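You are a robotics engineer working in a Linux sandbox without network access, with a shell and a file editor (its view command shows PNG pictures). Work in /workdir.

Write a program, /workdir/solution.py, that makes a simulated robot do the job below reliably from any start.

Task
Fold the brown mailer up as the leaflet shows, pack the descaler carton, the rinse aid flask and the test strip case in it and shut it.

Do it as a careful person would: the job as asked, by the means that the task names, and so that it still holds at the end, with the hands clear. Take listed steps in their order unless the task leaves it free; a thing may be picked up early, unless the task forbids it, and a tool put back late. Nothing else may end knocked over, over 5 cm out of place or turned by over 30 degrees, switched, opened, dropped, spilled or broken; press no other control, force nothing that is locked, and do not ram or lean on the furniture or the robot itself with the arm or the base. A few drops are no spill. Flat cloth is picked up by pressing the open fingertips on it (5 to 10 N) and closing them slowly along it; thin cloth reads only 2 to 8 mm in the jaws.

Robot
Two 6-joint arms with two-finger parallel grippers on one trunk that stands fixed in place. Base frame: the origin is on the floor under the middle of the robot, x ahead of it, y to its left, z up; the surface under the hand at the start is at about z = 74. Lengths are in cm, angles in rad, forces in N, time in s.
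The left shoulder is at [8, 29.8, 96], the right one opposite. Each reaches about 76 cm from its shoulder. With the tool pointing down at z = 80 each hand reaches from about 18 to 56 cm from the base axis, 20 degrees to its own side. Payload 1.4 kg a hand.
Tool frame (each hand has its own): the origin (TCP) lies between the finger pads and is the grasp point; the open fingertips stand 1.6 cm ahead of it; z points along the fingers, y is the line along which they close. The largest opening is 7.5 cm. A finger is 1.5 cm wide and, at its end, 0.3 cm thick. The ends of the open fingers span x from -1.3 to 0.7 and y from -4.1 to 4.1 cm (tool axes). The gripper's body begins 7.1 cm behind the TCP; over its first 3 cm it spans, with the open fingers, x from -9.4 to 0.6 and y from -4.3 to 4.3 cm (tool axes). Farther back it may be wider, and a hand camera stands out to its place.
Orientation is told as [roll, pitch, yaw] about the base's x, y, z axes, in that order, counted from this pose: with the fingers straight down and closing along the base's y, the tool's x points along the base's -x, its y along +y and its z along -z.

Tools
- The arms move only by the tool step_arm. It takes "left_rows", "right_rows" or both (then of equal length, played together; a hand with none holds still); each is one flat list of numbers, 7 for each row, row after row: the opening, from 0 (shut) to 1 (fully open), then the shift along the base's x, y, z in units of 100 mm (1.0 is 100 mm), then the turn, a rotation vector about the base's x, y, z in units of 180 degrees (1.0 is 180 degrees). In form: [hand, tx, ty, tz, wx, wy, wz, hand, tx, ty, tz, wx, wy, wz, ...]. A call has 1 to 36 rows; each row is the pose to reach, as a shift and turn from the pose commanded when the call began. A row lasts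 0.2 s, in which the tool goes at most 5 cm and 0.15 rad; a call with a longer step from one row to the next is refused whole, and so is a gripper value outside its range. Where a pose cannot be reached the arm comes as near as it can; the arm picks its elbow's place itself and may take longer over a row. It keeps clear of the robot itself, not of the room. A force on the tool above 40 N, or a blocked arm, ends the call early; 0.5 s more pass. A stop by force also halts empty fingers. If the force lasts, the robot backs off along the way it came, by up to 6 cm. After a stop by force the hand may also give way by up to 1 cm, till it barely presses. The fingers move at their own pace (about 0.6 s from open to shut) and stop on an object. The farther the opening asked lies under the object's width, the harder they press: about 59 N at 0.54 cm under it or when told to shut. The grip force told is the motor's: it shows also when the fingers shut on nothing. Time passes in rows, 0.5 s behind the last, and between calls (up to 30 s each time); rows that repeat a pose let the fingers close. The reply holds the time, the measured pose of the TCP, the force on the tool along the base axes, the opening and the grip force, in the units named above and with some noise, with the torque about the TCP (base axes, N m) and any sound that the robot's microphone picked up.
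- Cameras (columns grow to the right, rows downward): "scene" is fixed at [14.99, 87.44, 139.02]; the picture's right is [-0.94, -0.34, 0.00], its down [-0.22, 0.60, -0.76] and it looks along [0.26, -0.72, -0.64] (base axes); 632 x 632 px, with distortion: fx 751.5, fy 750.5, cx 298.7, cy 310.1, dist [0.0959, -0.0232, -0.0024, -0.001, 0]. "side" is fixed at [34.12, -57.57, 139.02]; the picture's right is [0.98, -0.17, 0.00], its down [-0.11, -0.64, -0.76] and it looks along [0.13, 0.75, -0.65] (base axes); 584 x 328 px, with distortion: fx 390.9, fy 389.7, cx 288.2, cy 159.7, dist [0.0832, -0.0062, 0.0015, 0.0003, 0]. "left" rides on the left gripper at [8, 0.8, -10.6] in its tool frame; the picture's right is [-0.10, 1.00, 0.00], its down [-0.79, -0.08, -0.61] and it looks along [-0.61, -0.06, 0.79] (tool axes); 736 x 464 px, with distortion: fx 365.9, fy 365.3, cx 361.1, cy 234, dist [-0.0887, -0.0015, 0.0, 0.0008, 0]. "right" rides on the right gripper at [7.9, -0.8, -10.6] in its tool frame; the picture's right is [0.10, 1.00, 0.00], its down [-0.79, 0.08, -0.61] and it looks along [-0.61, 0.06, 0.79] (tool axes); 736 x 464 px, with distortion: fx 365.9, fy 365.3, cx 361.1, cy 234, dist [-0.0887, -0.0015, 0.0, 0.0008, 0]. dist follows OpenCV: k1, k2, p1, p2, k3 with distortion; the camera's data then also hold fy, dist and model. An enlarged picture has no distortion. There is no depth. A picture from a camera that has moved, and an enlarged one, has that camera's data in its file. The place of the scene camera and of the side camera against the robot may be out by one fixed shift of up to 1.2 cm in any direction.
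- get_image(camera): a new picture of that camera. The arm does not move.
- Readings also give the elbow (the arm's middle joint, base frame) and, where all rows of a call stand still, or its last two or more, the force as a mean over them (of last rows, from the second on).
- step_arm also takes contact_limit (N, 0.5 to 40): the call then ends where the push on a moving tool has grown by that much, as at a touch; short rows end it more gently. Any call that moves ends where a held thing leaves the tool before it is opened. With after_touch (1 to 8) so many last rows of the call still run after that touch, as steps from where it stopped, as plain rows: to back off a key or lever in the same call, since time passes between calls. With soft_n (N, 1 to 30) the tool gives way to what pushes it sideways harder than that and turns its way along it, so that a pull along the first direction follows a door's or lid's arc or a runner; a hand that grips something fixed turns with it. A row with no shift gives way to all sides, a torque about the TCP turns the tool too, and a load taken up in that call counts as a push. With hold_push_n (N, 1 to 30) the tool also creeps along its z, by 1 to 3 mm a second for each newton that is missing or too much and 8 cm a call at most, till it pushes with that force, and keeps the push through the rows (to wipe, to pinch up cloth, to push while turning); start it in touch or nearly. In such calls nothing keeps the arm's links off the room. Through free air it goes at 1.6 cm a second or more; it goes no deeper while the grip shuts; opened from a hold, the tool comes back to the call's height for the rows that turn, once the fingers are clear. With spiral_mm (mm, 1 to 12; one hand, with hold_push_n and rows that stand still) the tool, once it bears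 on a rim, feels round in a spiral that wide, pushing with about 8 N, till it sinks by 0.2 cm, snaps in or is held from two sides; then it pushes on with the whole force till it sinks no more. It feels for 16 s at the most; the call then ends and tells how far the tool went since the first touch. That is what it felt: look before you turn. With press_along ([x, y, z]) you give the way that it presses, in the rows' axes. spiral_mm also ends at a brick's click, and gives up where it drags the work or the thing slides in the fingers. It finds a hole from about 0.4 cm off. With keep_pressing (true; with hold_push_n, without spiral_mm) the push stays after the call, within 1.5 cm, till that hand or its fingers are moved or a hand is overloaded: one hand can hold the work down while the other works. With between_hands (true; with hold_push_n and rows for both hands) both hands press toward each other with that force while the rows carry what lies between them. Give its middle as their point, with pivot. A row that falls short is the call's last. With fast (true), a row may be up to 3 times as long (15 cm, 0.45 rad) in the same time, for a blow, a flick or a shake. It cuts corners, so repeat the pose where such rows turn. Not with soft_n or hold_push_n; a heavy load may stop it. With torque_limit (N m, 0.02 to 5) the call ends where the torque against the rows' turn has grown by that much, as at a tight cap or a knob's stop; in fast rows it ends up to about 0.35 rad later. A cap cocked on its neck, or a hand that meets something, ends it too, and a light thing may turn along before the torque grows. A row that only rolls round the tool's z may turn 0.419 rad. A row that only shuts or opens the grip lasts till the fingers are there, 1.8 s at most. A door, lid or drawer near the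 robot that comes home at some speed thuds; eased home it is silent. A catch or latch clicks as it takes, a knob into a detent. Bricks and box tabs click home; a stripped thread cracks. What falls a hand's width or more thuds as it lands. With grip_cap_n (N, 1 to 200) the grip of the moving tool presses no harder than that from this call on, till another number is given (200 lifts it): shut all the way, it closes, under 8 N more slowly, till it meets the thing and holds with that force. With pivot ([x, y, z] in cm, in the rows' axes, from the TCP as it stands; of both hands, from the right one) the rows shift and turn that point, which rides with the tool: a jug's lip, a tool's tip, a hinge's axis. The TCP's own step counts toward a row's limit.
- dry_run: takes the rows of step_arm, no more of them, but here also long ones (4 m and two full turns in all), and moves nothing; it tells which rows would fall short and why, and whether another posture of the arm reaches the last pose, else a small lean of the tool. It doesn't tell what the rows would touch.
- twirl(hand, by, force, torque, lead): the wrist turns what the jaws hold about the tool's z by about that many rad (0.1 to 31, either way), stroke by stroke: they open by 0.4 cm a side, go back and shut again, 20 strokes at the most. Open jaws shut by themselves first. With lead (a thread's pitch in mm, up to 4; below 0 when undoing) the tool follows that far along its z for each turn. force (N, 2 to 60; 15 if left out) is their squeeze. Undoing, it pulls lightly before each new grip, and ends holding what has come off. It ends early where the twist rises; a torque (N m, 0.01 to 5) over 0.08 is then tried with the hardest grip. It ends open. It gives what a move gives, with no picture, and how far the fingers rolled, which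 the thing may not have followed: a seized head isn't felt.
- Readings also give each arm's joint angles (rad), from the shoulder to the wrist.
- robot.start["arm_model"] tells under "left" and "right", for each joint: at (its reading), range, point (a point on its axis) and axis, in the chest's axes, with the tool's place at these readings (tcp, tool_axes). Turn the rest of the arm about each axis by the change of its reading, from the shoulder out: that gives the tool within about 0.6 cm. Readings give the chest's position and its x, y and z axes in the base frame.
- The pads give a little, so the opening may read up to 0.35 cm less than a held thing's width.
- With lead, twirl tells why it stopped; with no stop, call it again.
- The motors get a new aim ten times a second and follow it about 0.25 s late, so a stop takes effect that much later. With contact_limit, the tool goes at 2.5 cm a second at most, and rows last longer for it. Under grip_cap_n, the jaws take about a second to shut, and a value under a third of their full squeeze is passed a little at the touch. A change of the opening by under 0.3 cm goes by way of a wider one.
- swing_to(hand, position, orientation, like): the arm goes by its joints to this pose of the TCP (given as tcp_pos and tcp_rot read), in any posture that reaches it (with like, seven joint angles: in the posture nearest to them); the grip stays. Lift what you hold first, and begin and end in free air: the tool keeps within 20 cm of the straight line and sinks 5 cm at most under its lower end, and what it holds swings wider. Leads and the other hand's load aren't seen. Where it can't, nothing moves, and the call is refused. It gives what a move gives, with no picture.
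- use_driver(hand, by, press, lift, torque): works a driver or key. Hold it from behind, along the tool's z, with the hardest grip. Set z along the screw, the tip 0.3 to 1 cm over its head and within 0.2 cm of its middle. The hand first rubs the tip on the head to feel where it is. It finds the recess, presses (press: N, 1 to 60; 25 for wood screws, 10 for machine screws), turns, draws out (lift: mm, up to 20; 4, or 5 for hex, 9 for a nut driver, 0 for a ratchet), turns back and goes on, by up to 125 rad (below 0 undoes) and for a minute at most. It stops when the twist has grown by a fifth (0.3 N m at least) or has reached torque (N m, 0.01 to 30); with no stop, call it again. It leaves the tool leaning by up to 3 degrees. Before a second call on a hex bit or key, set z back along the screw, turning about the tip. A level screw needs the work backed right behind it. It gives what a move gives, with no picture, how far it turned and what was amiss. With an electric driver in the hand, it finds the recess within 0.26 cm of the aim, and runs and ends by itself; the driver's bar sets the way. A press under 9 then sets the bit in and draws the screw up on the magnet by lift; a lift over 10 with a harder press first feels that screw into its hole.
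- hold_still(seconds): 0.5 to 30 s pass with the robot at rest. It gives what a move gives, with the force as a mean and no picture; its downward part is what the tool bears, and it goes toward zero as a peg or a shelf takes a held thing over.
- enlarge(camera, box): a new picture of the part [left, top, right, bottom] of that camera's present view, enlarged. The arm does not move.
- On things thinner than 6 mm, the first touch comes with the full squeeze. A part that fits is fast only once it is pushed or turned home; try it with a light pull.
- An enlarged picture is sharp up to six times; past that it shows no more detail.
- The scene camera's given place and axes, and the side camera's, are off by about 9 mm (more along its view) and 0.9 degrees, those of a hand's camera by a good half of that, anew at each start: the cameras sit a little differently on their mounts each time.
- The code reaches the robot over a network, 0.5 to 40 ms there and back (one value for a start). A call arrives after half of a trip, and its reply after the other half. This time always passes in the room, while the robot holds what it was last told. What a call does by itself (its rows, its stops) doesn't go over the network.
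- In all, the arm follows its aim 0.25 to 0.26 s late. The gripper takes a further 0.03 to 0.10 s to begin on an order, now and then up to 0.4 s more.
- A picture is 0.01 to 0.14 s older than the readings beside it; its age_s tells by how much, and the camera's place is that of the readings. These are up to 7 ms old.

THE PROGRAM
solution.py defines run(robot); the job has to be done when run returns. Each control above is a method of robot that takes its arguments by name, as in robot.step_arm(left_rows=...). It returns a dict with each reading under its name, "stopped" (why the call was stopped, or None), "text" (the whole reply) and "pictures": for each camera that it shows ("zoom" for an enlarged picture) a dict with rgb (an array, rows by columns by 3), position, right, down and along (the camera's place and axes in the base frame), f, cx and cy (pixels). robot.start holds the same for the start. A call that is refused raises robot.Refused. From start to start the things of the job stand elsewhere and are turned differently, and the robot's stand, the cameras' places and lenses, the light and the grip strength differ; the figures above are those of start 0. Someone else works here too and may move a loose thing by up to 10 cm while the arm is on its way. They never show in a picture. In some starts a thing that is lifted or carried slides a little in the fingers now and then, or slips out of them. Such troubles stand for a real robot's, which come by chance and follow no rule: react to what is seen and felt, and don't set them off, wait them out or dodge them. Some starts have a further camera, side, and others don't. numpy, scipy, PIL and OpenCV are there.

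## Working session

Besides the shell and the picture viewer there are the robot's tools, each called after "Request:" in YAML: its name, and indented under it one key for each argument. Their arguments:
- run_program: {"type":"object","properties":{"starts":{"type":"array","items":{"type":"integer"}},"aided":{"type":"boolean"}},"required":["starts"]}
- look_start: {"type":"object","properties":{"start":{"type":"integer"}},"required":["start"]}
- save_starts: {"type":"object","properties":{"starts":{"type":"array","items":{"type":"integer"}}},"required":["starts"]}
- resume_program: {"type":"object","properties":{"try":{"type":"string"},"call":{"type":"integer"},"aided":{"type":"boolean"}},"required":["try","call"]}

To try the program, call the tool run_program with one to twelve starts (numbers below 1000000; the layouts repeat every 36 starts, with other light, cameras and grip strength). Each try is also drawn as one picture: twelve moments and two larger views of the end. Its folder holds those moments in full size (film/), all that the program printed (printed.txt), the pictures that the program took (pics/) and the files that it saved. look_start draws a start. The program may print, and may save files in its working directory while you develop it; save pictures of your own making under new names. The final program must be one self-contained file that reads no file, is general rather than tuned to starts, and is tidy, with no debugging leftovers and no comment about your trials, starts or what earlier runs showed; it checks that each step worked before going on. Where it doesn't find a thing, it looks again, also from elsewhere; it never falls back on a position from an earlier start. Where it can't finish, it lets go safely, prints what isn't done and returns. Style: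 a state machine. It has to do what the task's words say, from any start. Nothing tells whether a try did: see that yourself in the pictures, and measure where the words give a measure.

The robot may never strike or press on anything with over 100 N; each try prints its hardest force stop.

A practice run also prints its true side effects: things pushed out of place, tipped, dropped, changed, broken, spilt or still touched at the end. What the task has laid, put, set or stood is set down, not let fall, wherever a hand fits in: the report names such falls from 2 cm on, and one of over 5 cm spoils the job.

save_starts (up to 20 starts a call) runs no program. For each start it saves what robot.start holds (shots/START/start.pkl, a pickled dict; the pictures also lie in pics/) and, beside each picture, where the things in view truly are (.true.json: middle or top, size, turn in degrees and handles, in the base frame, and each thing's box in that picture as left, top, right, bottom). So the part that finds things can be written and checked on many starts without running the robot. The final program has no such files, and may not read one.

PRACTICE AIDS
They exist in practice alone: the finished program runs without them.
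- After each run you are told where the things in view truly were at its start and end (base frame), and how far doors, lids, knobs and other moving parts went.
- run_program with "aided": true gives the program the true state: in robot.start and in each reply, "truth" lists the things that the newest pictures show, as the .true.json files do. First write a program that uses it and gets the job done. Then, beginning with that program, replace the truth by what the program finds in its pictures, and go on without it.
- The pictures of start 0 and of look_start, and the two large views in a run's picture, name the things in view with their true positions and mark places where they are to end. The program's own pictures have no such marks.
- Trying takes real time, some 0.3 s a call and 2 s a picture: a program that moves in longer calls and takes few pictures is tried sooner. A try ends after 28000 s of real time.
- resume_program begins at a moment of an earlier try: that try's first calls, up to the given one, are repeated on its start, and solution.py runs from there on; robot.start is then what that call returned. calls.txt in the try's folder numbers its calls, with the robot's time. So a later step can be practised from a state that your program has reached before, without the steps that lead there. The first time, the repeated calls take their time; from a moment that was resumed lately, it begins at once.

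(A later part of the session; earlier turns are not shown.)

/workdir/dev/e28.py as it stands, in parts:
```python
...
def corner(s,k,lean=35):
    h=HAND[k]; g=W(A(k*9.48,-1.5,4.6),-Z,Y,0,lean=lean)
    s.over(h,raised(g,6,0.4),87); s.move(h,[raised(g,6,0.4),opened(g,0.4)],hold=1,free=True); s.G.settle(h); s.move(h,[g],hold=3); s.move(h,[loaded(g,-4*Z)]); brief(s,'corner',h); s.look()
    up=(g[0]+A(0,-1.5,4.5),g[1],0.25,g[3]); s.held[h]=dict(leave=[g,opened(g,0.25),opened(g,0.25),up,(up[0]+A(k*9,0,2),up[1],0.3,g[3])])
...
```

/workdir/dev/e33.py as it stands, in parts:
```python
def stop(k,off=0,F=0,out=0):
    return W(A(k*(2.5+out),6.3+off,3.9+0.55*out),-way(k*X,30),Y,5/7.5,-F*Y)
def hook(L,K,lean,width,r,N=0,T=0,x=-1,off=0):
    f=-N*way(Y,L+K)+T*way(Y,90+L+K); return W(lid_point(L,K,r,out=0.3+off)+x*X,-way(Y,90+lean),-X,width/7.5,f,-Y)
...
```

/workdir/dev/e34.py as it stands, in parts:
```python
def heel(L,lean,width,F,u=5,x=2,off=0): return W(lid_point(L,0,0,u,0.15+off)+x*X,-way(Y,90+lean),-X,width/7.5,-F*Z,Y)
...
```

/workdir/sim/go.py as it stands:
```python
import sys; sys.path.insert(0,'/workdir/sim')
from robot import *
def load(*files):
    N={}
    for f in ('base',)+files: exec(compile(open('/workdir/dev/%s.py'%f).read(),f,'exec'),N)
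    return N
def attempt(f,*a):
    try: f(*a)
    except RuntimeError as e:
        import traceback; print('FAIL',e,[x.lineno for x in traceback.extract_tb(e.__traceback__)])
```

View /workdir/view/m.png

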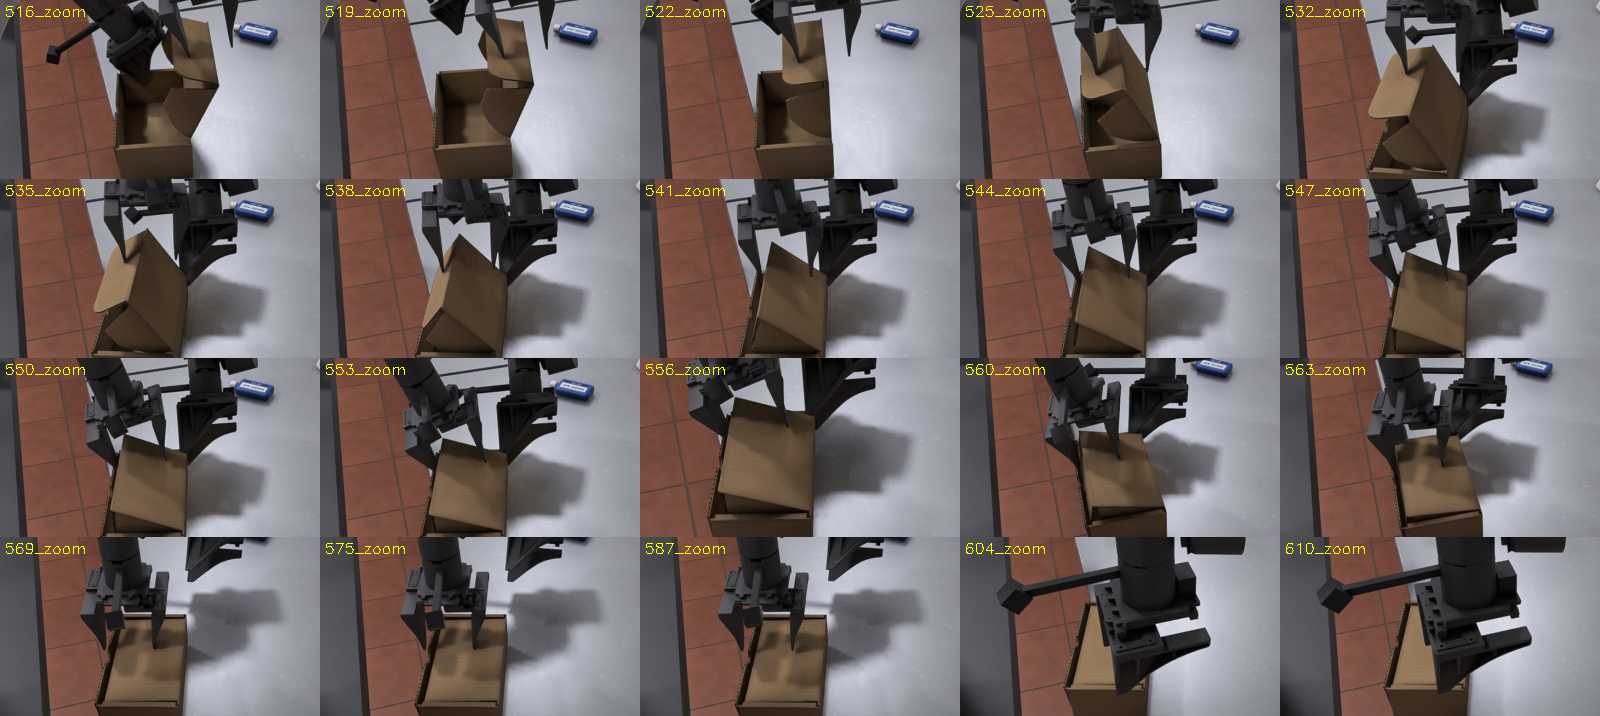

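```bash
cd /workdir
cat sim/cal.py; cat sim/fing.py; ls data sim dev
```

```text
from go import *
import os,sys
from scipy.optimize import least_squares
N=load('v1'); globals().update({k:v for k,v in N.items() if k[0]!='_'})
TR={20:((41.6,-2.1),-83),21:((37.1,1.7),-85)}
def data(n):
    d=pickle.load(open('data/c%d.pkl'%n,'rb')); f='data/c%d_fit.pkl'%n; F=Frame(*TR[n])
    if not os.path.exists(f):
        out=[]
        for e in d:
            k=dict(e['k'],rgb=cv2.imdecode(e['k']['rgb'],1)); kk,x,ni,na,med=fit_camera(in_frame(k,F),np.zeros(len(NAMES))); kk.pop('rgb'); out.append(dict(kk=kk,ni=ni))
        pickle.dump(out,open(f,'wb'))
    return d,pickle.load(open(f,'rb')),F
M=lambda k:np.c_[k['right'],k['down'],k['along']]
def grav(h,q):
    """gravity torques of a rough mass model"""
    a=q[1]; f=q[1]+q[2]-FORE_A; J=jac(h,q,(-3.5,0,-11))
    t=J[2]*0.01*9.8*1.2
    t[1]+=-9.8*(0.264*np.sin(a)*(0.7+1.0+0.8)+0.252*np.sin(f)*(0.5+0.8)); t[2]+=-9.8*0.252*np.sin(f)*(0.5+0.8)
    return -t
if __name__=='__main__':
  for n in (20,21):
    d,fit,F=data(n)
    for mode in ('mount','off','off+sag','off+sag+lash'):
        rows=[]
        for e,f in zip(d,fit):
            if e['tag'].startswith('press') or f['ni']<100: continue
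            h=e['h']; q=np.delete(e['r'][h+'_joint angles'],2); p,R=A(*e['r'][h+'_tcp_pos']),from_rpy(e['r'][h+'_tcp_rot']); qq=ik(h,p,R)
            rows.append((h,qq,R.T@(e['k']['position']-p),R.T@M(e['k']),f['kk'],grav(h,qq),np.sign(ik(h,*e['cmd'])-qq),e['tag']))
        def res(x,show=False):
            out=[]; B=Frame(F.c[:2]+x[:2],F.yaw+x[2])
            for h,q,cp,cR,kk,g,dr,tag in rows:
                o=3+(h=='right')*12; dq=x[o:o+6]*('off' in mode)+('sag' in mode)*x[27:33]*g+('lash' in mode)*x[33:39]*np.tanh(g/0.1)
                p,R=fk(h,q+dq*D); Q=rot(x[o+9:o+12]*D); c=p+R@(cp+x[o+6:o+9]); C=R@Q@cR
                c2=B.c+B.R@kk['position']; C2=B.R@M(kk); tip=cR.T@(A(0,0,1.6)-cp)
                out.append(np.r_[(c+C@tip)-(c2+C2@tip),rvec(C@C2.T)/D*0.25])
            if show: return np.array(out)
            return np.r_[np.ravel(out),x*0.03,x[:2]*1.0,x[2]*0.2]
        x=least_squares(res,np.zeros(39)).x; r=res(x,True)
        print(n,mode,'n',len(rows),'tip rms',r[:,:3].std(0),'max',abs(r[:,:3]).max(),'rot',r[:,3:].std(0)*4)
        if 'sag' in mode: print('  box',x[:3],'L',x[3:15],'\n  R',x[15:27],'\n  sag',x[27:33],'lash',x[33:39])
from go import *
N=load('v1'); globals().update({k:v for k,v in N.items() if k[0]!='_'})
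def tool_cam(st,h):
    k=st['pictures'][h]; p,R=A(*st[h+'_tcp_pos']),from_rpy(st[h+'_tcp_rot'])
    return dict(k,position=R.T@(k['position']-p),**{a:R.T@k[a] for a in('right','down','along')})
S=[pickle.load(open('shots/%d/start.pkl'%n,'rb')) for n in range(36)]
CAMS={h:[tool_cam(st,h) for st in S] for h in HANDS}
if __name__=='__main__':
    from mont import mont
    ims=[]
    for h in HANDS:
        K=CAMS[h]
        for a in ('position','right','down','along'): v=np.array([k[a] for k in K]); print(h,a,v.mean(0).round(4).tolist(),v.std(0).round(4).tolist())
        for n in (0,3,9,20):
            k=K[n]; im=cv2.resize((255*(k['rgb'][150:400,60:660,::-1]/255.)**0.55).astype(np.uint8),None,fx=4/3,fy=4/3,interpolation=cv2.INTER_CUBIC)
            for sg in (1,-1):
                for line in ([(0.6,0,1.6),(0.6,.3,1.6),(0.6,.88,-1.15),(0.6,2.85,-5.3)],[(0.6,0,1.6),(-.6,0,1.6),(-1.75,0,.3),(-3.5,0,-1.65),(-4.9,0,-3.2),(-6.35,0,-4.2)]):
                    P=(np.array(line)+(0,3.745,0))*(1,sg,1); uv=(project(k,P)-(60,150)+.5)*4/3-.5
                    for p in uv: cv2.circle(im,tuple((p*16).astype(int)),32,(0,0,255),-1,16,4)
            ims.append(im)
    mont(ims,2,800,'view/a.png')
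data:
c20.pkl
c20_fit.pkl
c21.pkl
c21_fit.pkl

dev:
base.py
e1.py
e10.py
e11.py
e12.py
e13.py
e14.py
e15.py
e16.py
e17.py
e18.py
e19.py
e2.py
e20.py
e21.py
e22.py
e23.py
e24.py
e25.py
e26.py
e27.py
e28.py
e29.py
e3.py
e30.py
e31.py
e32.py
e33.py
e34.py
e4.py
e5.py
e6.py
e7.py
e8.py
e9.py
f1.py
kin.py
mk.py
mont.py
p1.py
p2.py
p3.py
p4.py
p5.py
survey.py
t.py
tap.py
v1.py

sim:
cal.py
fing.py
go.py
lay.py
model.py
model_old.py
outline.py
robot.py
run
t1.py
t10.py
t11.py
t12.py
t2.py
t3.py
t4.py
t5.py
t6.py
t7.py
t8.py
t9.py
top.py
```

```bash
cd /workdir; ls; ls dev sim; wc -l dev/*.py sim/*.py
```

```text
data
dev
pics
runs
shots
sim
solution.py
start0
view
dev:
base.py
e1.py
e10.py
e11.py
e12.py
e13.py
e14.py
e15.py
e16.py
e17.py
e18.py
e19.py
e2.py
e20.py
e21.py
e22.py
e23.py
e24.py
e25.py
e26.py
e27.py
e28.py
e29.py
e3.py
e30.py
e31.py
e32.py
e33.py
e34.py
e4.py
e5.py
e6.py
e7.py
e8.py
e9.py
f1.py
kin.py
mk.py
mont.py
p1.py
p2.py
p3.py
p4.py
p5.py
survey.py
t.py
tap.py
v1.py

sim:
cal.py
fing.py
go.py
lay.py
model.py
model_old.py
outline.py
robot.py
run
t1.py
t10.py
t11.py
t12.py
t2.py
t3.py
t4.py
t5.py
t6.py
t7.py
t8.py
t9.py
top.py
   199 dev/base.py
    32 dev/e1.py
    10 dev/e10.py
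    19 dev/e11.py
    12 dev/e12.py
     8 dev/e13.py
    27 dev/e14.py
     7 dev/e15.py
    27 dev/e16.py
     7 dev/e17.py
    16 dev/e18.py
    11 dev/e19.py
    22 dev/e2.py
    16 dev/e20.py
     8 dev/e21.py
     9 dev/e22.py
    21 dev/e23.py
    28 dev/e24.py
    26 dev/e25.py
    23 dev/e26.py
    20 dev/e27.py
    48 dev/e28.py
    10 dev/e29.py
    27 dev/e3.py
    14 dev/e30.py
     8 dev/e31.py
    33 dev/e32.py
    26 dev/e33.py
     9 dev/e34.py
    30 dev/e4.py
    18 dev/e5.py
     9 dev/e6.py
     7 dev/e7.py
    13 dev/e8.py
    25 dev/e9.py
     9 dev/f1.py
    19 dev/kin.py
     6 dev/mk.py
    21 dev/mont.py
    52 dev/p1.py
    93 dev/p2.py
    95 dev/p3.py
    63 dev/p4.py
   148 dev/p5.py
    12 dev/survey.py
    13 dev/t.py
    19 dev/tap.py
    79 dev/v1.py
    41 sim/cal.py
    21 sim/fing.py
    10 sim/go.py
    11 sim/lay.py
    72 sim/model.py
    72 sim/model_old.py
    16 sim/outline.py
   146 sim/robot.py
    13 sim/t1.py
    11 sim/t10.py
    14 sim/t11.py
     6 sim/t12.py
     6 sim/t2.py
    13 sim/t3.py
    37 sim/t4.py
    15 sim/t5.py
     7 sim/t6.py
    16 sim/t7.py
     6 sim/t8.py
     9 sim/t9.py
    13 sim/top.py
  2009 total
```

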